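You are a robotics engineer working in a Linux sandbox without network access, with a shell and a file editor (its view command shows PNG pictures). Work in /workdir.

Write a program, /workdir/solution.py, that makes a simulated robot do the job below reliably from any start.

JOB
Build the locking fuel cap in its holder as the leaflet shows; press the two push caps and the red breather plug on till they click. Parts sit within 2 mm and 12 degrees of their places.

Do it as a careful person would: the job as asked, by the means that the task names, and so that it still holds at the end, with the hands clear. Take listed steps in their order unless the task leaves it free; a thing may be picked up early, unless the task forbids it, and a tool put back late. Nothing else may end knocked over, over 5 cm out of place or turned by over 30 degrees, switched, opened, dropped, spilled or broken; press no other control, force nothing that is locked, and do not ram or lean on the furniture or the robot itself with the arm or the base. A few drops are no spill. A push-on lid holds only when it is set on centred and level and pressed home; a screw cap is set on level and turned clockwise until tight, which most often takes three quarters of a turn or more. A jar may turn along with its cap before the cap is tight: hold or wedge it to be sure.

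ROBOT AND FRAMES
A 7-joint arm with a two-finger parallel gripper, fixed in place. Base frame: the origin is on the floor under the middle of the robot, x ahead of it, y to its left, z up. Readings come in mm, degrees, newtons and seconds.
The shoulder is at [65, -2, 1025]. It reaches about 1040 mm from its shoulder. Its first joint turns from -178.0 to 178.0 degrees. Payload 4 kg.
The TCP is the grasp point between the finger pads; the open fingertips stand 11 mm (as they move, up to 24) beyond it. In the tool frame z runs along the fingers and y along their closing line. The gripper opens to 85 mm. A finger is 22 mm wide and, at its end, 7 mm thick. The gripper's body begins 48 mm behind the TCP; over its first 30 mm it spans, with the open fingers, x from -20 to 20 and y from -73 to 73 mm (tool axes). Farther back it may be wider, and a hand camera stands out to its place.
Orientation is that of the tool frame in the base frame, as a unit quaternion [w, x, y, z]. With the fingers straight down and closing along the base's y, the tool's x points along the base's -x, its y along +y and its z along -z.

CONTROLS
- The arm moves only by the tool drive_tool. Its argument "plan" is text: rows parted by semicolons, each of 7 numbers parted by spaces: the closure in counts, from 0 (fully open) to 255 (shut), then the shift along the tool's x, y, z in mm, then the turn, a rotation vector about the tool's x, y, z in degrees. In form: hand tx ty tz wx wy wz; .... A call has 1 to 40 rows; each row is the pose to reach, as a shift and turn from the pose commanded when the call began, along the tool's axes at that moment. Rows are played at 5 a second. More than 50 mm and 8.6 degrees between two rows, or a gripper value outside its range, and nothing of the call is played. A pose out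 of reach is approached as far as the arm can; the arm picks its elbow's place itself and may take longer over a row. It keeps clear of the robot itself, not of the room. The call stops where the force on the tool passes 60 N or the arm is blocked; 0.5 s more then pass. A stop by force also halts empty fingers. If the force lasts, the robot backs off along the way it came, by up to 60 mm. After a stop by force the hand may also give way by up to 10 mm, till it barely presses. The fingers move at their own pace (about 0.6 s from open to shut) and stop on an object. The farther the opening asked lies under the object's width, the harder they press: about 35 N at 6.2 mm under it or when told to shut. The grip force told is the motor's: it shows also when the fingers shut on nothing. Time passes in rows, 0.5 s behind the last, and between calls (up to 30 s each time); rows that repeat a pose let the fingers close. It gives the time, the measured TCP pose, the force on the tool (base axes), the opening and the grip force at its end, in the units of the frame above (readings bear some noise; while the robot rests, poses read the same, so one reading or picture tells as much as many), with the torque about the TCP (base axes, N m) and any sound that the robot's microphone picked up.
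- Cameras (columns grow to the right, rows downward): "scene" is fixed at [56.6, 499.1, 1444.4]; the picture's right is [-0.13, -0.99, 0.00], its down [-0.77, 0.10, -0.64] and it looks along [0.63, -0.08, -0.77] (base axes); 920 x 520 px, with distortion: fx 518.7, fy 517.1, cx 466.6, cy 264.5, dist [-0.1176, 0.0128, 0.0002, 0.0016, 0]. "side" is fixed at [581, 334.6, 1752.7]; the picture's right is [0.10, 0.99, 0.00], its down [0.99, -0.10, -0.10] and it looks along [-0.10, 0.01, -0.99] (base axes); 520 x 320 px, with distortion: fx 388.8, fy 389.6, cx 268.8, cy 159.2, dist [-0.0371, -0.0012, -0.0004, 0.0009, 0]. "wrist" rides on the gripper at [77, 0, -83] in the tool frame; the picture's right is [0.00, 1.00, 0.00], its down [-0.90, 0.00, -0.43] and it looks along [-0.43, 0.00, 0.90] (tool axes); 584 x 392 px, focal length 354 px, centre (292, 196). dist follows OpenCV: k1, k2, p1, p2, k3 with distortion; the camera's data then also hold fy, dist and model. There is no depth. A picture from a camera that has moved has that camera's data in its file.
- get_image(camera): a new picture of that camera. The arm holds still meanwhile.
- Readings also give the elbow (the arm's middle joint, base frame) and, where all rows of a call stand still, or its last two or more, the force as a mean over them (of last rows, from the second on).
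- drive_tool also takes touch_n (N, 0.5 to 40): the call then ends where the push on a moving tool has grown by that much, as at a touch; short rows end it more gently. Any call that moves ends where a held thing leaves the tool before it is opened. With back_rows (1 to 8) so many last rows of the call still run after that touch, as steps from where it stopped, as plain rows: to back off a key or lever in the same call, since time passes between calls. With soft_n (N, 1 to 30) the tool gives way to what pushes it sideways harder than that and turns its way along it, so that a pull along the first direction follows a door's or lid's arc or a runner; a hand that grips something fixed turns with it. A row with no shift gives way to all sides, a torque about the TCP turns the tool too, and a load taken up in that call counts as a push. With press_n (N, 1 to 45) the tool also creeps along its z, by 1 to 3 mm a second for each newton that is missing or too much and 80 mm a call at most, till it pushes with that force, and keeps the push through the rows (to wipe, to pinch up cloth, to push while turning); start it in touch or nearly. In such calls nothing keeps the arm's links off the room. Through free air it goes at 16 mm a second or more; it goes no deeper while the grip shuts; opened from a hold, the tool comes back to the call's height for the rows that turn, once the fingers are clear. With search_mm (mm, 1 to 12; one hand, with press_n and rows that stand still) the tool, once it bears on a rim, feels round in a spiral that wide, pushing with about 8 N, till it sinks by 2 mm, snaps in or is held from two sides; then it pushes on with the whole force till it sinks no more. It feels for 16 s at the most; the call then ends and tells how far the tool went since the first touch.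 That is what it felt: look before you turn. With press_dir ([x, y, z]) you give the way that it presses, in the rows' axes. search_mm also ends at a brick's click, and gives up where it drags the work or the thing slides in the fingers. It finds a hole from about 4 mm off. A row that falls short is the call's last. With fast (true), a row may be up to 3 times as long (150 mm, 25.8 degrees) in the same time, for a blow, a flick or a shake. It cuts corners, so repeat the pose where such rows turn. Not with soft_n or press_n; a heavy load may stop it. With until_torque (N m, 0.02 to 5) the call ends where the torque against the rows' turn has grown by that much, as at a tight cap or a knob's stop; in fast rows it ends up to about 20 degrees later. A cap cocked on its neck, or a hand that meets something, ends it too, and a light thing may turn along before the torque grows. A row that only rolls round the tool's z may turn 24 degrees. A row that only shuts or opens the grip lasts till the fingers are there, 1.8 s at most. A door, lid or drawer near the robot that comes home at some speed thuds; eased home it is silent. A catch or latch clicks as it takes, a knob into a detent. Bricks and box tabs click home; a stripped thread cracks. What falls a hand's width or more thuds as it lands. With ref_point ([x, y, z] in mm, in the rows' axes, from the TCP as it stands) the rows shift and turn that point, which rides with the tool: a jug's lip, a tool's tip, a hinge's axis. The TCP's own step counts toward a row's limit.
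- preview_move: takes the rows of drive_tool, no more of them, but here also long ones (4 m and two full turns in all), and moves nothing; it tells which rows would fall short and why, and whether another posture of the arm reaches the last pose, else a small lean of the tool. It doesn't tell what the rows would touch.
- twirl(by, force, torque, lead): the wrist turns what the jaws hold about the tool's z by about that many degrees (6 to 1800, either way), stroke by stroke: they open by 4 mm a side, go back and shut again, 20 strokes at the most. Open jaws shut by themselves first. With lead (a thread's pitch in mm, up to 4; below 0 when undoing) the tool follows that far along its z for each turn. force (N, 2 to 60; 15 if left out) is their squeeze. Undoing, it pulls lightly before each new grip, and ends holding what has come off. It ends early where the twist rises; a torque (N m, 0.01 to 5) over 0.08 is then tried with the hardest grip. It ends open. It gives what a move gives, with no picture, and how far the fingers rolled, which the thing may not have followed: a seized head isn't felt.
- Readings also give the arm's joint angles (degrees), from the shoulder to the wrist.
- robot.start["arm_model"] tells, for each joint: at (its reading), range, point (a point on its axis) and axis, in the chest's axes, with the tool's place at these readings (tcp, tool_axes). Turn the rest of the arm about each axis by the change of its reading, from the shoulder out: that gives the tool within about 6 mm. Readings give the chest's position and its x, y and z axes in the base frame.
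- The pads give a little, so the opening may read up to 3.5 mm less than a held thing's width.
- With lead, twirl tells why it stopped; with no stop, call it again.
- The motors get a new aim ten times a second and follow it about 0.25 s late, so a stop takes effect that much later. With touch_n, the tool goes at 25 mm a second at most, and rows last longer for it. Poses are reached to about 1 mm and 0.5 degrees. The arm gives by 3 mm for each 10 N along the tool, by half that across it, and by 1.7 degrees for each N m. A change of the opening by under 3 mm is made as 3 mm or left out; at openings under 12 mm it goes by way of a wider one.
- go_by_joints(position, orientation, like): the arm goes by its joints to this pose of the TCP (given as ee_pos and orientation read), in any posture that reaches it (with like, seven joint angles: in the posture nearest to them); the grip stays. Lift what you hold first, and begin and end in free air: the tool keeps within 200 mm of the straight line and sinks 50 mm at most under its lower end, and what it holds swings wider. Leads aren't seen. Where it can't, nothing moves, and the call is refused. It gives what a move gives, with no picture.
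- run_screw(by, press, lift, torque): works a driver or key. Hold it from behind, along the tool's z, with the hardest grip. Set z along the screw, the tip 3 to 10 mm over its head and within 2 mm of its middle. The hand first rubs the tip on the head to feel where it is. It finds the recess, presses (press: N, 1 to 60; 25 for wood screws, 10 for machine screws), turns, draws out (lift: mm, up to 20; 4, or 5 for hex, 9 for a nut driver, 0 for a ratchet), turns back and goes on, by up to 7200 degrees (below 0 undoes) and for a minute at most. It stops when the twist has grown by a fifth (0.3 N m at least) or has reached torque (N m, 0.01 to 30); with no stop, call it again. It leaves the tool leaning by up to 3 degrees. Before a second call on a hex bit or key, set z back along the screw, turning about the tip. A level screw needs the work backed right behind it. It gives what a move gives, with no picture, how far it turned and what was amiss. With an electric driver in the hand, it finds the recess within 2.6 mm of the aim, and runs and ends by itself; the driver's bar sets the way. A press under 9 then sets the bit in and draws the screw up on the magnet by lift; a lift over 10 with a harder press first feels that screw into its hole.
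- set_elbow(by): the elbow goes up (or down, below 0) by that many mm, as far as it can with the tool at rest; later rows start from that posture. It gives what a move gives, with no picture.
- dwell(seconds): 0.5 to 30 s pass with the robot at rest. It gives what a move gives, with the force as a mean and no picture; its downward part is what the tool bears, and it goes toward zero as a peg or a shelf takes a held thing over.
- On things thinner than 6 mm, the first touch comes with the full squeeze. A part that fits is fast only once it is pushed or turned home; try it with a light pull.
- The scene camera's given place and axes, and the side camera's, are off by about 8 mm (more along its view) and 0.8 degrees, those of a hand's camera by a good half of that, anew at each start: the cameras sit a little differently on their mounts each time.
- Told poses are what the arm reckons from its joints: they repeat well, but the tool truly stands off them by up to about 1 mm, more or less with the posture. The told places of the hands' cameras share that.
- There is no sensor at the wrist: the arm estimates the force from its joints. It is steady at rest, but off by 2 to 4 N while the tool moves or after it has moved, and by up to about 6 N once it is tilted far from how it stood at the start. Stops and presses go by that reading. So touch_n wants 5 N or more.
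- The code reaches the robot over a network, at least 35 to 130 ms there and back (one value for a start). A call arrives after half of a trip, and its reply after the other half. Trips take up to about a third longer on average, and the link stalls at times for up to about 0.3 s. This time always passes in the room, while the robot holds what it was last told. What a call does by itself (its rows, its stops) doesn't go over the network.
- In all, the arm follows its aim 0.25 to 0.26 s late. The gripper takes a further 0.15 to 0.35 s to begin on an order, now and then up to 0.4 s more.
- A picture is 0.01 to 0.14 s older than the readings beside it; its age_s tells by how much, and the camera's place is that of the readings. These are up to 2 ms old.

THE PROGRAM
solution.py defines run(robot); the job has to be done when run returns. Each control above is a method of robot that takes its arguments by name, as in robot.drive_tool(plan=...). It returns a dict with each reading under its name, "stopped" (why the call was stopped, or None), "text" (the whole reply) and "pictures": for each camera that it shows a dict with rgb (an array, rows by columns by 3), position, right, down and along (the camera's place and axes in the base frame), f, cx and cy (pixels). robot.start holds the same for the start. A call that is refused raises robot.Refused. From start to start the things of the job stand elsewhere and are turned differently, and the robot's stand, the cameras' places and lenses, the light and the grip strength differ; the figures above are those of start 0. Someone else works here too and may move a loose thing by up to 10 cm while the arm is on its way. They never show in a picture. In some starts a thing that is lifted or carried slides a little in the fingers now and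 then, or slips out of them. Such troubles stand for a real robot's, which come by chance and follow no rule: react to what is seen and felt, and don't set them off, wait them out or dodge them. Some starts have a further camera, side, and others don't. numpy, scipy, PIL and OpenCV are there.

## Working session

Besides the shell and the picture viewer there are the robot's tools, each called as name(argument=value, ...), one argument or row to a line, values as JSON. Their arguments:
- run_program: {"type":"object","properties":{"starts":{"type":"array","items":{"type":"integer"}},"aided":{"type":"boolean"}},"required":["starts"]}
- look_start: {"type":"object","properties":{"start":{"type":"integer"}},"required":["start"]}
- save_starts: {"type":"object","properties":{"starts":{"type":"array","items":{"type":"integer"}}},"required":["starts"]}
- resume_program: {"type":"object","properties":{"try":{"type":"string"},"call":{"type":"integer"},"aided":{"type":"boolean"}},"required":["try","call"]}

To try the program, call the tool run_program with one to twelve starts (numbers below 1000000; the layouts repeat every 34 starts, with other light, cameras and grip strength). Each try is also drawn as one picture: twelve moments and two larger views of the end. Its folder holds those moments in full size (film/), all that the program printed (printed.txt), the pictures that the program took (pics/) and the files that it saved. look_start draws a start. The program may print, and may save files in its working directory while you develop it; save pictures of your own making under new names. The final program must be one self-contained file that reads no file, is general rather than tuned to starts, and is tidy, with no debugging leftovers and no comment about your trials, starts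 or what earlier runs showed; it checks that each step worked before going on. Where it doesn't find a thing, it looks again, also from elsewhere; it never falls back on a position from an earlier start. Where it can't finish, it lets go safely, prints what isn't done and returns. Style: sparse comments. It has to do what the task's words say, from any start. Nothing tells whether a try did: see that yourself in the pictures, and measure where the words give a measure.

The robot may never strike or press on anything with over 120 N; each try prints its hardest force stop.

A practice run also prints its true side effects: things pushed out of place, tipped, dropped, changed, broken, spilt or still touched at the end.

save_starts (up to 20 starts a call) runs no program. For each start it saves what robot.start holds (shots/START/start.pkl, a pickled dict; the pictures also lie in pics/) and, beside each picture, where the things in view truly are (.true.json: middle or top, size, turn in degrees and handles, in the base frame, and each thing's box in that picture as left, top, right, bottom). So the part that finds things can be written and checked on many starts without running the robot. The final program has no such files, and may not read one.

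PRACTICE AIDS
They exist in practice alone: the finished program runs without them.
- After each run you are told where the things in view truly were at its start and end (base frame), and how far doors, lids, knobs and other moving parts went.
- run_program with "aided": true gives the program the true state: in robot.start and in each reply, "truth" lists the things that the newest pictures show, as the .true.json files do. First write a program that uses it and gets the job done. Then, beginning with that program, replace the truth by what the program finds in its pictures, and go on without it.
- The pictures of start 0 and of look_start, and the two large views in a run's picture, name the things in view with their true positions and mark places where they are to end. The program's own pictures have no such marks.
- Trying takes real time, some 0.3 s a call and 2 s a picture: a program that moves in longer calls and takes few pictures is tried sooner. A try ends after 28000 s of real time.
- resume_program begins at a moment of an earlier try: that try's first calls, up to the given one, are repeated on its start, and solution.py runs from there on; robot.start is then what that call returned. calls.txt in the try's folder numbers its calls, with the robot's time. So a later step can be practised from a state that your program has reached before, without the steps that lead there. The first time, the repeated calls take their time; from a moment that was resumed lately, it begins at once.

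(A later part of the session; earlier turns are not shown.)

```bash
cd /workdir && cat src/a_head.py src/b_shape.py src/c_parts.py
```

```text
"""Builds the locking fuel cap in its holder.

Parts are found and measured by fitting edge models to pictures of the hand camera, which is
calibrated on the holder. Lengths are in mm, angles in degrees, poses are 4 x 4 matrices.
"""
import itertools

import cv2
import numpy as np
from scipy.optimize import least_squares
from scipy.spatial.transform import Rotation

X, Y, Z = np.eye(3)


def pose(at=(0, 0, 0), turn=(0, 0, 0)):
    T = np.eye(4)
    T[:3, :3] = cv2.Rodrigues(np.radians(np.asarray(turn, float)))[0]
    T[:3, 3] = at
    return T


def shift(x=0.0, y=0.0, z=0.0):
    return pose((x, y, z))


def spin(axis, angle):
    return pose(turn=axis * angle)


def inv(T):
    out = np.eye(4)
    out[:3, :3] = T[:3, :3].T
    out[:3, 3] = -T[:3, :3].T @ T[:3, 3]
    return out


def apply(T, points):
    return np.asarray(points, float) @ T[:3, :3].T + T[:3, 3]


def turn_of(T):
    return Rotation.from_matrix(T[:3, :3]).as_rotvec(degrees=True)


def yaw_of(T):
    return np.degrees(np.arctan2(T[1, 0] - T[0, 1], T[0, 0] + T[1, 1]))


def heading(v):
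    return np.degrees(np.arctan2(v[1], v[0]))


def norm(v):
    return np.linalg.norm(v, axis=-1)


def wrap(angle, period=360.0):
    return (angle + period / 2) % period - period / 2


def angle_between(a, b):
    return np.degrees(np.arccos(np.clip(a @ b / (norm(a) * norm(b)), -1, 1)))


def moved(T, by):
    out = T.copy()
    out[:3, 3] += by
    return out


def placed(T, at):
    out = T.copy()
    out[:3, 3] = at
    return out


class Shape:
    """A solid of cones and blocks, added or cut in order, with the edges that a picture can show."""

    def __init__(self, step=1.0):
        self.step = step
        self.solids, self.walls, self.lines = [], [], []

    def ring(self, r, z, at=(0, 0)):
        a = np.linspace(0, 2 * np.pi, max(12, int(2 * np.pi * r / self.step)), endpoint=False)
        c, s = np.cos(a), np.sin(a)
        self.lines.append(np.c_[at[0] + r * c, at[1] + r * s, z + 0 * a, -s, c, 0 * a])
        return self

    def line(self, a, b):
        a, b = np.array(a, float), np.array(b, float)
        n = max(2, int(norm(b - a) / self.step))
        t = (np.arange(n)[:, None] + 0.5) / n
        self.lines.append(np.c_[a + (b - a) * t, np.tile((b - a) / norm(b - a), (n, 1))])
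        return self

    def cone(self, r, z0, z1, at=(0, 0), top=None, cut=False, rims=(0, 1)):
        top = r if top is None else top
        slope = (top - r) / (z1 - z0)

        def holds(p):
            z = p[..., 2]
            inside = (p[..., 0] - at[0]) ** 2 + (p[..., 1] - at[1]) ** 2 < (r + slope * (z - z0)) ** 2
            return inside & (z >= z0) & (z <= z1)
        self.solids.append((holds, cut))
        for k in rims:
            self.ring((r, top)[k], (z0, z1)[k], at)
        n = round(np.hypot(z1 - z0, top - r) / self.step)
        if not cut and n:
            self.walls += [(*at, z0 + h, r + slope * h, slope) for h in (np.arange(n) + 0.5) / n * (z1 - z0)]
        return self

    def prism(self, outline, y0, y1, cut=False, edges=True):
        """The convex outline, (x, z) counter-clockwise, drawn out along y."""
        sides = list(zip(outline, outline[1:] + outline[:1]))

        def holds(p):
            inside = (p[..., 1] >= y0) & (p[..., 1] <= y1)
            for a, b in sides:
                inside &= (b[0] - a[0]) * (p[..., 2] - a[1]) >= (b[1] - a[1]) * (p[..., 0] - a[0])
            return inside
        self.solids.append((holds, cut))
        for a, b in sides if edges else ():
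            self.line((a[0], y0, a[1]), (a[0], y1, a[1]))
            for y in (y0, y1):
                self.line((a[0], y, a[1]), (b[0], y, b[1]))
        return self

    def block(self, xs, ys, zs, **how):
        return self.prism([(xs[0], zs[0]), (xs[1], zs[0]), (xs[1], zs[1]), (xs[0], zs[1])], *ys, **how)

    def holds(self, points):
        inside = np.zeros(points.shape[:-1], bool)
        for holds, cut in self.solids:
            inside = inside & ~holds(points) if cut else inside | holds(points)
        return inside

    def finish(self):
        """Keeps the lines that are real creases, and samples the solid on a grid for quick sight tests."""
        lines = np.vstack(self.lines)
        u = np.cross(lines[:, 3:], [0.31, 0.17, 0.93])
        u /= norm(u)[:, None]
        a = np.linspace(0, 2 * np.pi, 48, endpoint=False)[:, None, None]
        share = self.holds(lines[:, :3] + 0.15 * (np.cos(a) * u + np.sin(a) * np.cross(lines[:, 3:], u))).mean(0)
        self.low, self.high = lines[:, :3].min(0) - 1, lines[:, :3].max(0) + 1
        lines = lines[(abs(share - 0.5) > 0.06) & (abs(share - 0.5) < 0.45)]
        self.lines = lines[np.sort(np.unique(lines[:, :3].round(1), axis=0, return_index=True)[1])]
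        self.walls = np.array(self.walls).reshape(-1, 5)
        return self

    def hides(self, points, eye):
        """Whether the solid stands between the points and the eye, both in its own frame."""
        way = eye - points
        way = np.where(abs(way) < 1e-6, 1e-6, way) / norm(way)[:, None]
        a, b = (self.low - points) / way, (self.high - points) / way
        near, far = np.maximum(np.minimum(a, b).max(1), 0.6), np.maximum(a, b).min(1)
        hidden = far > near
        if hidden.any():
            t = near[hidden, None] + (far - near)[hidden, None] * np.linspace(0, 1, 30) ** 1.5
            hidden[hidden] = self.holds(points[hidden, None] + way[hidden, None] * t[..., None]).any(1)
        return hidden

    def edges(self, eye):
        """Points and directions of the creases and outlines that show from the eye."""
        x, y, z, r, slope = self.walls.T
        c = (r + slope * (eye[2] - z)) / np.maximum(np.hypot(eye[0] - x, eye[1] - y), 1e-6)
        found = [self.lines]
        for side in (-1, 1):
            a = np.arctan2(eye[1] - y, eye[0] - x) + side * np.arccos(np.clip(c, -1, 1))
            out = np.c_[np.cos(a), np.sin(a), 0 * a]
            rim = np.c_[x, y, z] + out * r[:, None]
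            real = (abs(c) < 1) & self.holds(rim - 0.1 * out) & ~self.holds(rim + 0.1 * out)
            found.append(np.c_[rim, out * slope[:, None] + Z][real])
        found = np.vstack(found)
        return found[~self.hides(found[:, :3], eye)]


class Group:
    """Shapes at fixed poses that act as one."""

    def __init__(self, items):
        self.items = items

    def hides(self, points, eye, but=None):
        hidden = np.zeros(len(points), bool)
        for k, (shape, T) in enumerate(self.items):
            if k != but:
                hidden |= shape.hides(apply(inv(T), points), apply(inv(T), eye))
        return hidden

    def edges(self, eye):
        found = []
        for k, (shape, T) in enumerate(self.items):
            lines = shape.edges(apply(inv(T), eye))
            lines = np.c_[apply(T, lines[:, :3]), lines[:, 3:] @ T[:3, :3].T]
            found.append(lines[~self.hides(lines[:, :3], eye, but=k)])
        return np.vstack(found)


POST, PIN, OPEN = 14.5, 15.0, 85.0
CORNERS = np.array([(-1, -1), (1, -1), (1, 1), (-1, 1)])
BOLTS = CORNERS * (53, 36)
PLATE_TOP, BOARD_TOP, PEDESTAL_TOP = 8.0, 12.0, 20.0


def holder_shape():
    s = Shape(2).block((-61, 61), (-45, 45), (0, PLATE_TOP)).cone(44, PLATE_TOP, 16.7, rims=(1,))
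    s.cone(40, PLATE_TOP, 16.7, cut=True, rims=(1,))
    for at in BOLTS:
        s.cone(4.2, PLATE_TOP, 10.8, at, rims=(1,))
    return s


def shell_shape():
    s = Shape(1.2).cone(39, 0, 12.5, rims=(1,)).cone(36.2, 5, 12.5, cut=True, rims=(1,))
    s.cone(21.6, 5, 18, rims=(1,)).cone(21.6, 18, 19, top=20.4, rims=(1,)).cone(18, 5, 19, cut=True, rims=(1,))
    s.cone(10.1, 5, 25.8, rims=(1,)).cone(7.1, 5, 25.8, cut=True, rims=(1,))
    s.block((-10.5, 10.5), (-1.7, 1.7), (5, 25.8), cut=True)
    for y in (-POST, POST):
        s.cone(2, 5, 45, (0, y), rims=()).cone(2, 45, 46.1, (0, y), top=1.3, rims=(1,))
    return s


def barrel_shape():
    s = Shape(0.7).cone(6.8, 0, 20.4).block((-3.5, 3.5), (-1.25, 1.25), (20.4, 29.8))
    for z in np.arange(5) * 3.0 + 5.2:
        s.block((-8.8, 8.8), (-1.3, 1.3), (z, z + 1), edges=False)
    for x in (-8.8, 8.8):
        for y in (-1.3, 1.3):
            s.line((x, y, 5.2), (x, y, 18.2))
    return s


def ring_shape(outer, inner, height):
    return Shape(1.5).cone(outer, 0, height).cone(inner, 0, height, cut=True)


def gasket_shape():
    s = Shape(1.5).cone(28, 0, 1, top=29, rims=(1,)).cone(29, 1, 4.4, rims=(1,)).cone(29, 4.4, 5.4, top=28, rims=(1,))
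    return s.cone(22, 0, 4.4, cut=True, rims=(1,)).cone(22, 4.4, 5.4, top=22.8, cut=True, rims=(1,)).ring(22, 0.01)


def body_shape():
    s = Shape().cone(21, 0, 10.9).cone(10.3, 0, 10.9, cut=True)
    s.block((-22, 22), (-7.4, 7.4), (7, 10.9), cut=True).ring(21, 7).ring(10.3, 7)
    for side in (-1, 1):
        s.cone(4.15, 10.9, 17.3, (0, side * POST)).cone(2.45, 0, 17.3, (0, side * POST), cut=True)
        s.cone(1.8, 7, 14, (side * PIN, 0), rims=(0,)).cone(1.8, 14, 15, (side * PIN, 0), top=1.1, rims=(1,))
    return s


def cam_shape():
    return Shape(0.6).cone(6.6, 0, 10).block((-3.7, 3.7), (-1.65, 1.65), (0, 10), cut=True)


def latch_shape():
    outline = [(-7.7, 0), (12.2, 0), (12.2, 1.9), (5, 10), (-7.7, 10)]
    return Shape(0.7).prism(outline, -7, 7).cone(2.05, 0, 10, cut=True)


def cover_shape():
    s = Shape().cone(21, 0, 2.4).cone(4.15, 0, 2.4, cut=True)
    for y in (-POST, POST):
        s.cone(2.35, 0, 2.4, (0, y), cut=True)
    return s


def cap_shape():
    s = Shape(0.6).cone(5.9, 0, 6.7).cone(5.9, 6.7, 8.6, top=5, rims=()).cone(5, 8.6, 9.6, top=2, rims=())
    return s.cone(2, 0, 7, cut=True, rims=(0,))


def plug_shape():
    s = Shape(0.6).cone(3.6, 0, 2.8).cone(6.95, 2.8, 10.9).cone(6.95, 10.9, 12, top=6)
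    return s.cone(1.2, 4, 12, cut=True)


def circle(r, z, n=16):
    a = np.linspace(0, 2 * np.pi, n, endpoint=False)
    return np.c_[r * np.cos(a), r * np.sin(a), np.full(n, z)]


class Kind:
    """A kind of part. Its core lies inside the solid; tint is its colour against white, shade its contrast."""

    def __init__(self, name, shape, radius, height, core, tint, shade=0, period=0, rests=()):
        self.name, self.shape, self.radius, self.height = name, shape.finish(), radius, height
        self.core, self.tint, self.shade, self.period = circle(*core), np.array(tint), shade, period
        self.hull = np.vstack([self.shape.lines[::2, :3], Z * height, (0, 0, 0)])
        self.middle, self.large = X * (self.hull[:, 0].min() + self.hull[:, 0].max()) / 2 + Z * height / 2, radius > 15
        self.seated, self.mark = 0.5, (self.core, self.tint) if norm(tint) > 0.5 else None
        self.rests = [self.grounded(T) for T in (np.eye(4), *rests)]

    def grounded(self, T):
        """The pose shifted so that the part rests over the origin."""
        return moved(T, -np.r_[apply(T, self.middle)[:2], apply(T, self.hull)[:, 2].min()])

    def likeness(self, tone):
        """How well tones, taken against white and the surroundings, suit this kind. Glare takes colour away."""
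        strength = np.clip(tone[..., :2] @ self.tint / (self.tint @ self.tint + 1e-9), 0.55, 1.3)
        miss = norm(tone[..., :2] - strength[..., None] * self.tint) / (0.09 + 0.25 * norm(self.tint) + 0.06 * (self.shade < 0))
        return np.exp(-miss ** 4 / 2) * (np.clip(tone[..., 2] * self.shade / 0.2, 0, 1) if self.shade else 1)

    def resting_poses(self, at):
        """Every way to rest over this point, in lists of one attitude each."""
        for rest in self.rests:
            period = 360 if abs(rest[2, 2]) < 0.5 else self.period
            yield [pose(at, Z * yaw) @ rest for yaw in range(0, period or 1, 3 if self.large else 15)]


HOLDER, SHELL = holder_shape().finish(), shell_shape().finish()
BOARD = Shape(6).block((-95, 95), (-95, 95), (0, BOARD_TOP)).finish()
LEAFLET = Shape(6).prism([(0, 0), (190, 0), (139, 265)], -210, 210).finish()
STEEL, BRASS, WOOD, GREEN = (-0.08, 0.1), (0.17, -0.65), (0.17, -0.14), (-0.21, 0.0)
UPTURNED, LYING = spin(X, 180), spin(Y, -90)
BARREL = Kind("barrel", barrel_shape(), 6.8, 29.8, (4, 17), STEEL, period=180, rests=[LYING @ spin(Z, a) for a in (55, 90, 125)])
SPRING = Kind("spring", ring_shape(24.2, 22.3, 6), 24.2, 6, (23.3, 3), (0.03, 0.02), shade=-1)
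PLATE = Kind("plate", ring_shape(30, 22.4, 2.3), 30, 2.3, (26, 1), BRASS)
GASKET = Kind("gasket", gasket_shape(), 29, 5.4, (25.5, 3), (-0.65, -0.35))
BODY = Kind("body", body_shape(), 21, 17.3, (17, 5), STEEL, period=180)
CAM = Kind("cam", cam_shape(), 6.6, 10, (4.6, 9.5), (0, 0), shade=1, period=180, rests=[LYING @ spin(Z, a) for a in (0, 60, 120)])
LATCH = Kind("latch", latch_shape(), 7, 10, (4, 6), BRASS, period=360, rests=[UPTURNED, LYING, spin(X, 90), spin(X, -90)])
COVER = Kind("cover", cover_shape(), 21, 2.4, (9, 1), (-0.02, 0.04), period=180)
CAP = Kind("cap", cap_shape(), 5.9, 9.6, (3.5, 5), (-0.05, 0.08), shade=-1, rests=[UPTURNED, LYING])
PLUG = Kind("plug", plug_shape(), 6.95, 12, (4, 7), (0.8, 0), rests=[UPTURNED, LYING])
# In its tower the barrel shows few edges, but its brass wafers show in the slots.
BARREL.seated = 0.25
BARREL.mark = np.array(list(itertools.product((-8.3, -7.5, 7.5, 8.3), (-0.6, 0, 0.6), [18.2]))), np.array(BRASS)


def fingertip(width):
    """How far the fingertips stand beyond the TCP at this opening."""
    return np.sqrt(57.5 ** 2 - (width - 11) ** 2 / 4) - 33.4


def fingers_shape(width):
    s, tip = Shape(50), fingertip(width)
    for side in (-1, 1):
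        for half, inner, outer, end in ((11.5, 0.2, 7.5, 0.5), (8.5, 7, 14.5, -7.5), (14, 1, 60, -38)):
            ys = sorted((side * (width / 2 + inner), side * (width / 2 + outer)))
            s.block((-half, half), ys, (tip - 60, tip + end))
    return s.finish()


def hand_points(width):
    """Points on the outside of the fingers, the palm, the camera and the wrist, in the tool's frame."""
    fingers = [(x, side * (width / 2 + out), fingertip(width) - back) for x in np.linspace(-11, 11, 9)
               for out, back in ((0, 0), (3.5, 0), (7, 0), (0, 8), (14.5, 8), (24, 35)) for side in (-1, 1)]
    palm = [(x, y, z) for x in (-20, 20) for y in np.linspace(-1, 1, 9) * (56 + width / 5) for z in (-48, -78)]
    camera = [(x, y, z) for x in (50, 75, 100) for y in np.linspace(-45, 45, 5) for z in (-70, -115)]
    return np.vstack([fingers, palm, camera, *(circle(47, z) for z in range(-90, -341, -35))])


class Grip:
    """A way to hold a part: the width, the lowest and highest place for the fingertips, and the hand's yaws.

    The grip lies offset along the part's x and leans that way by roll. In the shell the fingertips stay above floor.
    """

    def __init__(self, width, low, high, yaws=(0,), offset=0, tilt=0, roll=0, floor=0):
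        self.width, self.low, self.high, self.offset, self.roll, self.floor = width, low, high, offset, roll, floor
        self.yaws, self.tilts = [yaw + flip for yaw in yaws for flip in (0, 180)], range(-tilt, tilt + 1, 5)


class Step:
    """A part's seat in the shell's frame. The part engages depth above it and, till it is pressed, stands proud."""

    def __init__(self, kind, seat, grips, depth, turns=(0,), parent=None, proud=0):
        self.kind, self.grips, self.depth, self.parent, self.proud = kind, grips, depth, parent, proud
        self.seats = [seat @ spin(Z, turn + flip) for turn in turns for flip in range(0, 360, kind.period or 180)]


ANY = range(0, 180, 15)
CAP_GRIPS, LATCH_GRIPS = [Grip(11.8, 2.5, 4, floor=39.5)], [Grip(14, 5, 6.5, offset=3, floor=30.7)]
# The gasket is taken by its wall, so that it stays round; on its pedestal only a leaning hand gets deep enough.
GASKET_GRIPS = [Grip(9.7, 0.6, 1.2, (90,), offset=24.2, floor=19.4),
                Grip(9.7, -1, -0.4, (90,), offset=22.8, roll=25, floor=13.3)]
STEPS = [
    Step(BARREL, shift(z=5), [Grip(7, 22.3, 24, (90,), floor=26.8)], 21),
    Step(SPRING, shift(z=5), [Grip(48.4, 1.5, 3.5, tilt=20, floor=13)], 14, ANY),
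    Step(PLATE, shift(z=11), [Grip(60, -1.5, 0.3, tilt=20, floor=13.5)], 8, ANY),
    Step(GASKET, shift(z=13.2), GASKET_GRIPS, 7, proud=4.3),
    Step(BODY, shift(z=19), [Grip(42, 2.5, 4.5, ANY, tilt=20, floor=20)], 27),
    Step(CAM, shift(z=26), [Grip(13.2, 6, 7, (90,), floor=35)], 9, parent=BARREL),
    Step(LATCH, shift(PIN + 0.3, 0, 26), LATCH_GRIPS, 8, parent=BODY),
    Step(LATCH, spin(Z, 180) @ shift(PIN + 0.3, 0, 26), LATCH_GRIPS, 8, parent=BODY),
    Step(COVER, shift(z=36.4), [Grip(42, -1.5, 0.3, ANY, tilt=20, floor=36.7)], 9.8),
    Step(CAP, shift(0, POST, 38.8), CAP_GRIPS, 7.4, (90,), proud=1.4),
    Step(CAP, shift(0, -POST, 38.8), CAP_GRIPS, 7.4, (90,), proud=1.4),
    Step(PLUG, shift(z=36.1), [Grip(13.9, 4.5, 7, floor=39.5)], 2.8, (90,), parent=COVER, proud=1.2),
]
# Grips that serve only to move a standing part to where the hand can take it well.
CARRYING_GRIPS = {
    BARREL: [Grip(13.6, 8, 14, (0, -30, -15, 15, 30), tilt=40), Grip(17.6, 8, 12, (90,), tilt=40)],
    SPRING: [Grip(48.4, 1, 3.5, tilt=40)],
    PLATE: [Grip(60, -1.5, 0.5, tilt=40)],
    GASKET: [Grip(9.7, 0.6, 1.2, (90,), offset=24.2, tilt=30), GASKET_GRIPS[1]],
    BODY: [Grip(42, 2, 5.5, ANY, tilt=40)],
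    CAM: [Grip(13.2, 3, 7, ANY, tilt=40)],
    LATCH: [Grip(14, 3, 6.5, tilt=40), Grip(19.9, 0.5, 0.8, (90,), offset=2.25)],
    COVER: [Grip(42, -1.5, 0.5, ANY, tilt=40)],
    CAP: [Grip(11.8, 1.5, 4.5, tilt=40)],
    PLUG: [Grip(13.9, 4, 8, tilt=40)],
}
```

```bash
cd /workdir && cat src/d_view.py src/e_arm.py src/f_eye.py
```

```text
class View:
    """A picture of the hand camera, with the camera's and the tool's pose."""

    def __init__(self, picture, width):
        self.told = pose(picture["position"])
        u, _, v = np.linalg.svd(np.c_[picture["right"], picture["down"], picture["along"]])
        self.told[:3, :3] = u @ v
        self.cam = self.tool = self.told
        self.f, self.centre = picture["f"], np.array([picture["cx"], picture["cy"]]) - 0.5
        self.rgb = picture["rgb"]
        self.size = np.array(self.rgb.shape[1::-1])
        self.fingers = fingers_shape(width)
        self.image = cv2.GaussianBlur(np.sqrt(self.rgb.astype(np.float32) + 6) * 16, (0, 0), 0.7)
        gx, gy = (cv2.Sobel(self.image, cv2.CV_32F, *d, scale=0.125) for d in ((1, 0), (0, 1)))
        power = (gx * gx + gy * gy).sum(2)
        self.noise = max(2.5 * np.sqrt(np.percentile(power, 35)), 2.0)
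        # Edge directions as doubled angles, so that the sign of an edge doesn't count.
        self.grain = np.dstack([(gx * gx - gy * gy).sum(2), 2 * (gx * gy).sum(2)]) / (power + self.noise ** 2)[..., None]
        self.grain = self.grain.astype(np.float32)

    @property
    def eye(self):
        return self.cam[:3, 3]

    def project(self, points):
        q = apply(inv(self.cam), points)
        return q[..., :2] / np.maximum(q[..., 2:], 1e-3) * self.f + self.centre

    def at_height(self, pixels, z):
        q = (np.asarray(pixels, float) - self.centre) / self.f
        way = q @ self.cam[:3, :2].T + self.cam[:3, 2]
        return self.eye + way * ((z - self.eye[2]) / np.minimum(way[..., 2], -1e-3))[..., None]

    def shows(self, points, others=(), border=3):
        uv = self.project(points)
        seen = ((uv > border) & (uv < self.size - 1 - border)).all(-1)
        for shape, T in [(self.fingers, self.tool), *others]:
            if seen.any():
                seen[seen] = ~shape.hides(apply(inv(T), points[seen]), apply(inv(T), self.eye))
        return seen

    def tones(self, points):
        """Log colours at the points that show: red and blue against green, and brightness."""
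        seen = self.shows(points)
        col, row = self.project(points[seen]).round().astype(int).T
        r, g, b = np.log((self.image[row, col] / 16) ** 2 + 2).T
        return seen, np.c_[r - g, b - g, (r + g + b) / 3]

    def edges(self, shape, T, others=()):
        """The model's edges that show here, in the model's frame."""
        lines = shape.edges(apply(inv(T), self.eye))
        lines = lines[self.shows(apply(T, lines[:, :3]), others)]
        way = apply(inv(T), self.eye) - lines[:, :3]
        return lines[norm(np.cross(way, lines[:, 3:])) > 0.25 * norm(way)]

    def draw(self, lines, T):
        """Pixels of the edges and the normals across them."""
        uv = self.project(apply(T, lines[:, :3]))
        along = self.project(apply(T, lines[:, :3] + 0.1 * lines[:, 3:])) - uv
        return uv, along[:, ::-1] * [-1, 1] / np.maximum(norm(along), 1e-9)[:, None]

    def nearest_edges(self, uv, normal, reach):
        """For each pixel, the offset of the picture's edge along the normal, and its weight."""
        steps = np.arange(-int(6 * reach + 5), int(6 * reach + 5) + 1) / 3
        profile = sample(self.image, uv[:, None] + normal[:, None] * steps[:, None], cv2.INTER_CUBIC)
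        slope, steps = norm(profile[:, 4:] - profile[:, :-4]) * 0.75, steps[2:-2]
        left, mid, right = slope[:, :-2], slope[:, 1:-1], slope[:, 2:]
        merit = np.sqrt(mid) * ((mid >= left) & (mid > right)) * np.exp(-0.5 * (steps[1:-1] / reach) ** 2)
        at = np.arange(len(uv)), merit.argmax(1)
        left, mid, right = left[at], mid[at], right[at]
        offset = steps[1:-1][at[1]] + np.clip((left - right) / np.minimum(left - 2 * mid + right, -1e-6), -1, 1) / 6
        return offset, (merit[at] > 0) * mid ** 2 / (mid ** 2 + 4 * self.noise ** 2)

    def agreement(self, lines, T):
        """How well the picture's edges run along the model's, from -1 to 1."""
        if len(lines) < 12:
            return 0.0
        uv, normal = self.draw(lines, T)
        return float((sample(self.grain, uv[:, None])[:, 0] * doubled(normal)).sum(1).mean())

    def pull(self, points, normal):
        """Pixels along the normals for each mm that the points move."""
        q = apply(inv(self.cam), points)
        return np.c_[normal, -(normal * q[:, :2]).sum(1) / q[:, 2]] * self.f / q[:, 2:] @ self.cam[:3, :3].T


def sample(image, uv, how=cv2.INTER_LINEAR):
    return cv2.remap(image, uv.astype(np.float32), None, how, borderMode=cv2.BORDER_REPLICATE)


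def doubled(normal):
    return np.c_[normal[:, 0] ** 2 - normal[:, 1] ** 2, 2 * normal[:, 0] * normal[:, 1]]


def search(view, shape, poses, radius, others=()):
    """Slides each pose level by up to radius to where it suits the picture; the best come first."""
    found = []
    for T in poses:
        lines = view.edges(shape, T, others)
        if len(lines) < 12:
            continue
        uv, normal = view.draw(lines, T)
        middle = apply(T, lines[:, :3].mean(0))
        reach = int(radius * view.f / norm(middle - view.eye)) + 1
        low = np.floor(uv.min(0)).astype(int) - 1
        size = np.ceil(uv.max(0)).astype(int) + 2 - low
        stamp = np.zeros((size[1], size[0], 2), np.float32)
        cell = np.round(uv - low).astype(int)
        np.add.at(stamp, (cell[:, 1], cell[:, 0]), doubled(normal) / len(uv))
        window = cv2.warpAffine(view.grain, np.c_[np.eye(2), reach - low], tuple(map(int, size + 2 * reach)))
        _, score, _, at = cv2.minMaxLoc(cv2.matchTemplate(window, stamp, cv2.TM_CCORR))
        found.append((score, moved(T, view.at_height(view.project(middle) + at - reach, middle[2]) - middle)))
    return sorted(found, key=lambda item: -item[0])


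def solve(rows, misses, weights, slack, drift, reach):
    """A robust least-squares step; drift is how far the unknowns already are from their prior."""
    step = np.zeros(len(slack))
    for _ in range(4):
        w = weights / (1 + (2.5 * (misses - rows @ step) / reach) ** 2)
        step = np.linalg.solve(rows.T @ (rows * w[:, None]) + np.diag(1 / slack ** 2),
                               rows.T @ (w * misses) - drift / slack ** 2)
    return step


def nudged(T, step, axes=np.eye(3)):
    """The pose shifted, and turned about its own origin, along these axes."""
    return placed(pose(turn=axes @ step[3:]) @ T, T[:3, 3] + axes @ step[:3])


def slopes(view, lines, T, reach, axes=np.eye(3)):
    """How the edges' pixels follow a nudge of the pose, how far they miss, and their weights."""
    uv, normal = view.draw(lines, T)
    points = apply(T, lines[:, :3])
    pull = view.pull(points, normal)
    rows = np.c_[pull @ axes, np.radians(np.cross(points - T[:3, 3], pull) @ axes)]
    return (rows, *view.nearest_edges(uv, normal, reach))


NARROW, WIDE = (2.5, 1.5, 1.2, 0.9, 0.9), (6, 4, 2.5, 1.5, 1.2, 0.9, 0.9)


def fit(views, shape, prior, slack, others=(), axes=np.eye(3), reaches=NARROW):
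    """The pose that lays the model's edges on the pictures', and how well they agree."""
    slack, drift, T = np.array(slack, float), np.zeros(6), prior
    for k, reach in enumerate(reaches):
        if k % 2 == 0 and k < len(reaches) - 1:
            seen = [(view, view.edges(shape, T, others)) for view in views]
            seen = [(view, lines) for view, lines in seen if len(lines) >= 12]
        if not seen:
            return prior, 0.0
        data = zip(*(slopes(view, lines, T, reach, axes) for view, lines in seen))
        drift += solve(*map(np.concatenate, data), slack, drift, reach)
        T = nudged(prior, drift, axes)
    return T, np.mean([view.agreement(lines, T) for view, lines in seen])


DOWN = spin(Y, 180)


def hand_pose(at, yaw, lean=(0, 0, 0)):
    """The tool pointing down, turned by yaw, then swung by the level rotation vector lean."""
    return pose(at, lean) @ spin(Z, yaw) @ DOWN


def yaw_and_lean(T):
    axis = np.cross(-Z, T[:3, 2])
    lean = axis / max(norm(axis), 1e-9) * angle_between(-Z, T[:3, 2])
    return yaw_of(pose(turn=-lean) @ T @ DOWN), lean


class Arm:
    """Drives the tool to poses in the base frame and keeps track of what was commanded."""

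    def __init__(self, robot):
        self.robot, self.closure, self.clicks = robot, 0, 0
        self.read(robot.start)
        self.aim = self.now
        model = robot.start["arm_model"]
        joints = np.array(model["point"]) + robot.start["chest position"]
        self.base = np.r_[joints[0, :2], joints[1, 2]]
        self.upper, self.fore = norm(joints[3] - joints[1]), norm(joints[5] - joints[3])
        self.hand = norm(np.add(model["tcp"], robot.start["chest position"]) - joints[5])

    def read(self, reply):
        w, x, y, z = reply["orientation"]
        self.reply, self.width = reply, reply["gripper_width"]
        self.now = pose(reply["ee_pos"], Rotation.from_quat([x, y, z, w]).as_rotvec(degrees=True))
        heard = [line for line in reply.get("text", "").splitlines() if line.startswith("heard")]
        self.clicks += any("snap" in line or "click" in line for line in heard)

    def outward(self, at):
        return np.r_[(at - self.base)[:2], 0] / norm((at - self.base)[:2])

    def posture(self, T):
        """With the elbow up: the reach to spare, the wrist's bend and the hand's roll at this pose."""
        to_wrist = T[:3, 3] - self.hand * T[:3, 2] - self.base
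        span, out = norm(to_wrist), np.r_[to_wrist[:2], 0] / norm(to_wrist[:2])
        sag = np.arccos(np.clip((span ** 2 + self.fore ** 2 - self.upper ** 2) / (2 * span * self.fore), -1, 1))
        pitch = np.arctan2(to_wrist[2], to_wrist @ out) - sag
        fore = out * np.cos(pitch) + Z * np.sin(pitch)
        hinge = np.cross(fore, T[:3, 2])
        bend = angle_between(fore, T[:3, 2]) * np.sign(hinge @ np.cross(Z, out))
        return self.upper + self.fore - span, bend, heading([-hinge @ T[:3, 1], hinge @ T[:3, 0]])

    def reaches(self, T, spare=10):
        left, bend, roll = self.posture(T)
        return spare < left < 370 and 22 < bend < 110 and abs(roll) < 165

    def play(self, poses, **how):
        """Plays the poses as rows; False if the call ended early."""
        for k in range(0, len(poses), 40):
            rows = [inv(self.aim) @ T for T in poses[k:k + 40]]
            plan = ";".join("%d %.2f %.2f %.2f %.3f %.3f %.3f" % (self.closure, *T[:3, 3], *turn_of(T)) for T in rows)
            self.read(self.robot.drive_tool(plan=plan, **how))
            self.aim = poses[k:k + 40][-1]
            if self.reply["stopped"] or "out of reach" in self.reply["text"]:
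                self.aim = self.now
                return False
        return True

    def line(self, start, end, step):
        """Rows from start to end that keep the wrist's roll inside its range."""
        (yaw0, lean0), (yaw1, lean1) = yaw_and_lean(start), yaw_and_lean(end)
        roll0, roll1 = self.posture(start)[2], self.posture(end)[2]
        if start is self.aim:
            roll0 += 360 * round((self.reply["joint angles"][6] - roll0) / 360)
        if abs(roll1 - roll0) > 340:
            roll1 = roll0
        turn = roll1 - roll0 + wrap(yaw1 - yaw0 - roll1 + roll0)
        way = end[:3, 3] - start[:3, 3]
        n = int(max(norm(way) / step, (abs(turn) + norm(lean1 - lean0)) / 8.3)) + 1
        return [hand_pose(start[:3, 3] + way * t, yaw0 + turn * t, lean0 + (lean1 - lean0) * t)
                for t in np.arange(1, n + 1) / n]

    def follow(self, poses, step=45.0):
        """Goes through the poses in free air."""
        rows = []
        for start, end in zip([self.aim] + poses, poses):
            rows += self.line(start, end, step)
        done = self.play(rows)
        miss = inv(self.aim) @ self.now
        trust = 1.0 if norm(miss[:3, 3]) > 1.8 or norm(turn_of(miss)) > 0.8 else 0.3
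        self.aim = self.aim @ pose(miss[:3, 3] * trust, turn_of(miss) * trust)
        return done

    def slide(self, by, step=10.0, **how):
        n = int(norm(np.asarray(by, float)) / step) + 1
        return self.play([moved(self.aim, np.multiply(by, (k + 1) / n)) for k in range(n)], **how)

    def lift(self, by):
        """Rises straight up, also after a stop on the way."""
        goal = self.now[2, 3] + by
        for _ in range(2):
            if self.slide(Z * (goal - self.aim[2, 3]), 8):
                break

    def grip(self, width):
        self.closure = int(np.clip(round(255 - 3 * width), 0, 255))
        self.play([self.aim] * 2)

    def push(self, force, **how):
        """Presses straight down from where the tool is."""
        self.play([self.aim] * 8, press_n=force, press_dir=(-self.aim[2, :3]).tolist(), **how)
        self.aim = self.now

    def unwind(self, azimuth):
        """Brings the arm into its plain posture, elbow up, high over the bench at this bearing."""
        T = hand_pose(self.base + apply(spin(Z, azimuth), (520, 0, 35)), azimuth - 90)
        x, y, z, w = Rotation.from_matrix(T[:3, :3]).as_quat()
        try:
            self.read(self.robot.go_by_joints(position=T[:3, 3].tolist(), orientation=[w, x, y, z],
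                                              like=[azimuth, 20, 0, 85, 0, 80, 90]))
            self.aim = self.now
        except self.robot.Refused:
            self.follow([T])


class Eye:
    """The hand camera: takes views, and learns how it truly sits on the hand."""

    def __init__(self, arm):
        self.arm, self.fault, self.mounts = arm, np.eye(4), []
        self.look()

    def look(self):
        view = View(self.arm.robot.get_image(camera="wrist")["pictures"]["wrist"], self.arm.width)
        self.mounts.append(inv(self.arm.now) @ view.told)
        self.mount = pose(np.median([T[:3, 3] for T in self.mounts], 0), np.median([turn_of(T) for T in self.mounts], 0))
        view.cam, view.tool = view.told @ self.fault, view.told @ inv(self.mount)
        return view

    def viewpoint(self, at, distance, yaw, tilt=0, lean=(0, 0, 0)):
        """The tool pose that shows this point in the picture's middle at this distance."""
        T = hand_pose((0, 0, 0), yaw, lean) @ spin(Y, tilt)
        return placed(T, at - apply(T @ self.mount @ self.fault, Z * distance))

    def sight_fingertips(self, views):
        """The point between the fully open fingertips, in the camera's frame."""
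        tip, edges = fingertip(OPEN), Shape()
        for y in (-OPEN / 2, OPEN / 2):
            edges.line((-7, y, tip), (7, y, tip))
        slack, drift = np.array([0.01, 5, 5, 0.01, 0.01, 0.01]), np.zeros(6)
        for reach in (3, 2, 1.2, 0.9):
            data = zip(*(slopes(view, np.vstack(edges.lines), view.tool @ pose(drift[:3]), reach, view.tool[:3, :3])
                         for view in views))
            drift += solve(*map(np.concatenate, data), slack, drift, reach)
        return apply(inv(self.mount @ self.fault), drift[:3] + Z * tip)

    def calibrate(self, sightings, holder, tips=None):
        """Sightings are views with the holder's pose in the camera's frame. Gives the holder and the scatter."""
        def misses(x):
            fault = pose(x[:3], x[3:6])
            out = [x[:3] / (4, 4, 8), x[3:6] / 0.4]
            if tips is not None:
                out.append((apply(self.mount @ fault, tips) - Z * fingertip(OPEN))[1:] / 0.15)
            for view, seen in sightings:
                reckoned = inv(view.told @ fault) @ pose(x[6:9], Z * x[9])
                far = max(norm(seen[:3, 3]) / 200, 1)
                out.append((apply(reckoned, 12 * Z) - apply(seen, 12 * Z)) / (0.25 * far, 0.25 * far, 0.4 * far ** 2))
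                out.append(turn_of(inv(reckoned) @ seen) / (0.8, 0.8, 0.2))
            return np.concatenate(out)
        best = least_squares(misses, np.r_[np.zeros(6), holder[:3, 3], yaw_of(holder)], loss="soft_l1")
        self.fault = pose(best.x[:3], best.x[3:6])
        for view, _ in sightings:
            view.cam = view.told @ self.fault
        return pose(best.x[6:9], Z * best.x[9]), best.fun.std()


def sight_holder(view, guess, depth, turn, radius):
    """The holder's pose in a view, where its distance, turn and place are this uncertain."""
    way = guess[:3, 3] - view.eye
    steps = np.arange(-int(50 * depth / norm(way)), int(50 * depth / norm(way)) + 1) / 50
    poses = [moved(guess, way * s) @ spin(Z, a) for s in steps for a in np.arange(-turn, turn + 1, 2)]
    fits = [fit([view], HOLDER, T, (3, 3, 3, 0.3, 0.3, 1)) for _, T in search(view, HOLDER, poses, radius)[:3]]
    return max(fits, key=lambda item: item[1], default=(guess, 0.0))


def peaks(response, apart, least):
    """Pixels of the local maxima, strongest first."""
    row, col = np.nonzero((response >= cv2.dilate(response, np.ones((int(apart) | 1,) * 2))) & (response > least))
    return np.c_[col, row][np.argsort(-response[row, col])]


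def roundness(view, radii):
    """For each pixel, how well circles of these radii round it suit the picture's edges."""
    half = int(max(radii)) + 3
    offset = np.mgrid[-half:half + 1, -half:half + 1][::-1].reshape(2, -1).T
    weight = sum(np.maximum(1 - abs(norm(offset) - r), 0) for r in radii)
    stamp = doubled(offset / np.maximum(norm(offset), 1)[:, None]) * (weight / weight.sum())[:, None]
    stamp = stamp.reshape(2 * half + 1, -1, 2)
    return sum(cv2.filter2D(view.grain[..., k], -1, stamp[..., k], borderType=cv2.BORDER_CONSTANT) for k in (0, 1))


def busyness(view, radius):
    """For each pixel, how much of its surroundings is edges that run in different directions."""
    grain = view.grain * norm(view.grain)[..., None]
    mean = cv2.GaussianBlur(np.dstack([grain, norm(grain)]), (0, 0), radius)
    return mean[..., 2] - norm(mean[..., :2])


def spot_holder(view):
    """The holder's pose in a view from straight above, at any distance: a pale ring on a green plate."""
    rings = []
    for distance in np.geomspace(220, 700, 40):
        response = roundness(view, view.f / distance * np.array([44, 39.5]))
        for pixel in peaks(response, 30, 0.25)[:4]:
            at = view.at_height(pixel, view.eye[2] - distance)
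            ring, plate = view.tones(at + circle(42, 0, 32))[1], view.tones(at + circle(49, -8, 32))[1]
            if len(ring) > 24 and len(plate) > 24:
                contrast = plate - np.median(ring, 0)
                green = (norm(contrast[:, :2] - GREEN) < 0.12) & (contrast[:, 2] < -0.2)
                rings.append((response[pixel[1], pixel[0]] * green.mean(), at - 16 * Z))
    fits = []
    for score, at in sorted(rings, key=lambda item: -item[0])[:3]:
        if score > 0.1:
            found = search(view, HOLDER, [pose(at, Z * yaw) for yaw in range(-90, 90, 3)], 4)
            fits += [sight_holder(view, T, 16, 2, 4) for _, T in found[:1]]
    return max(fits, key=lambda item: item[1], default=(None, 0.0))
```

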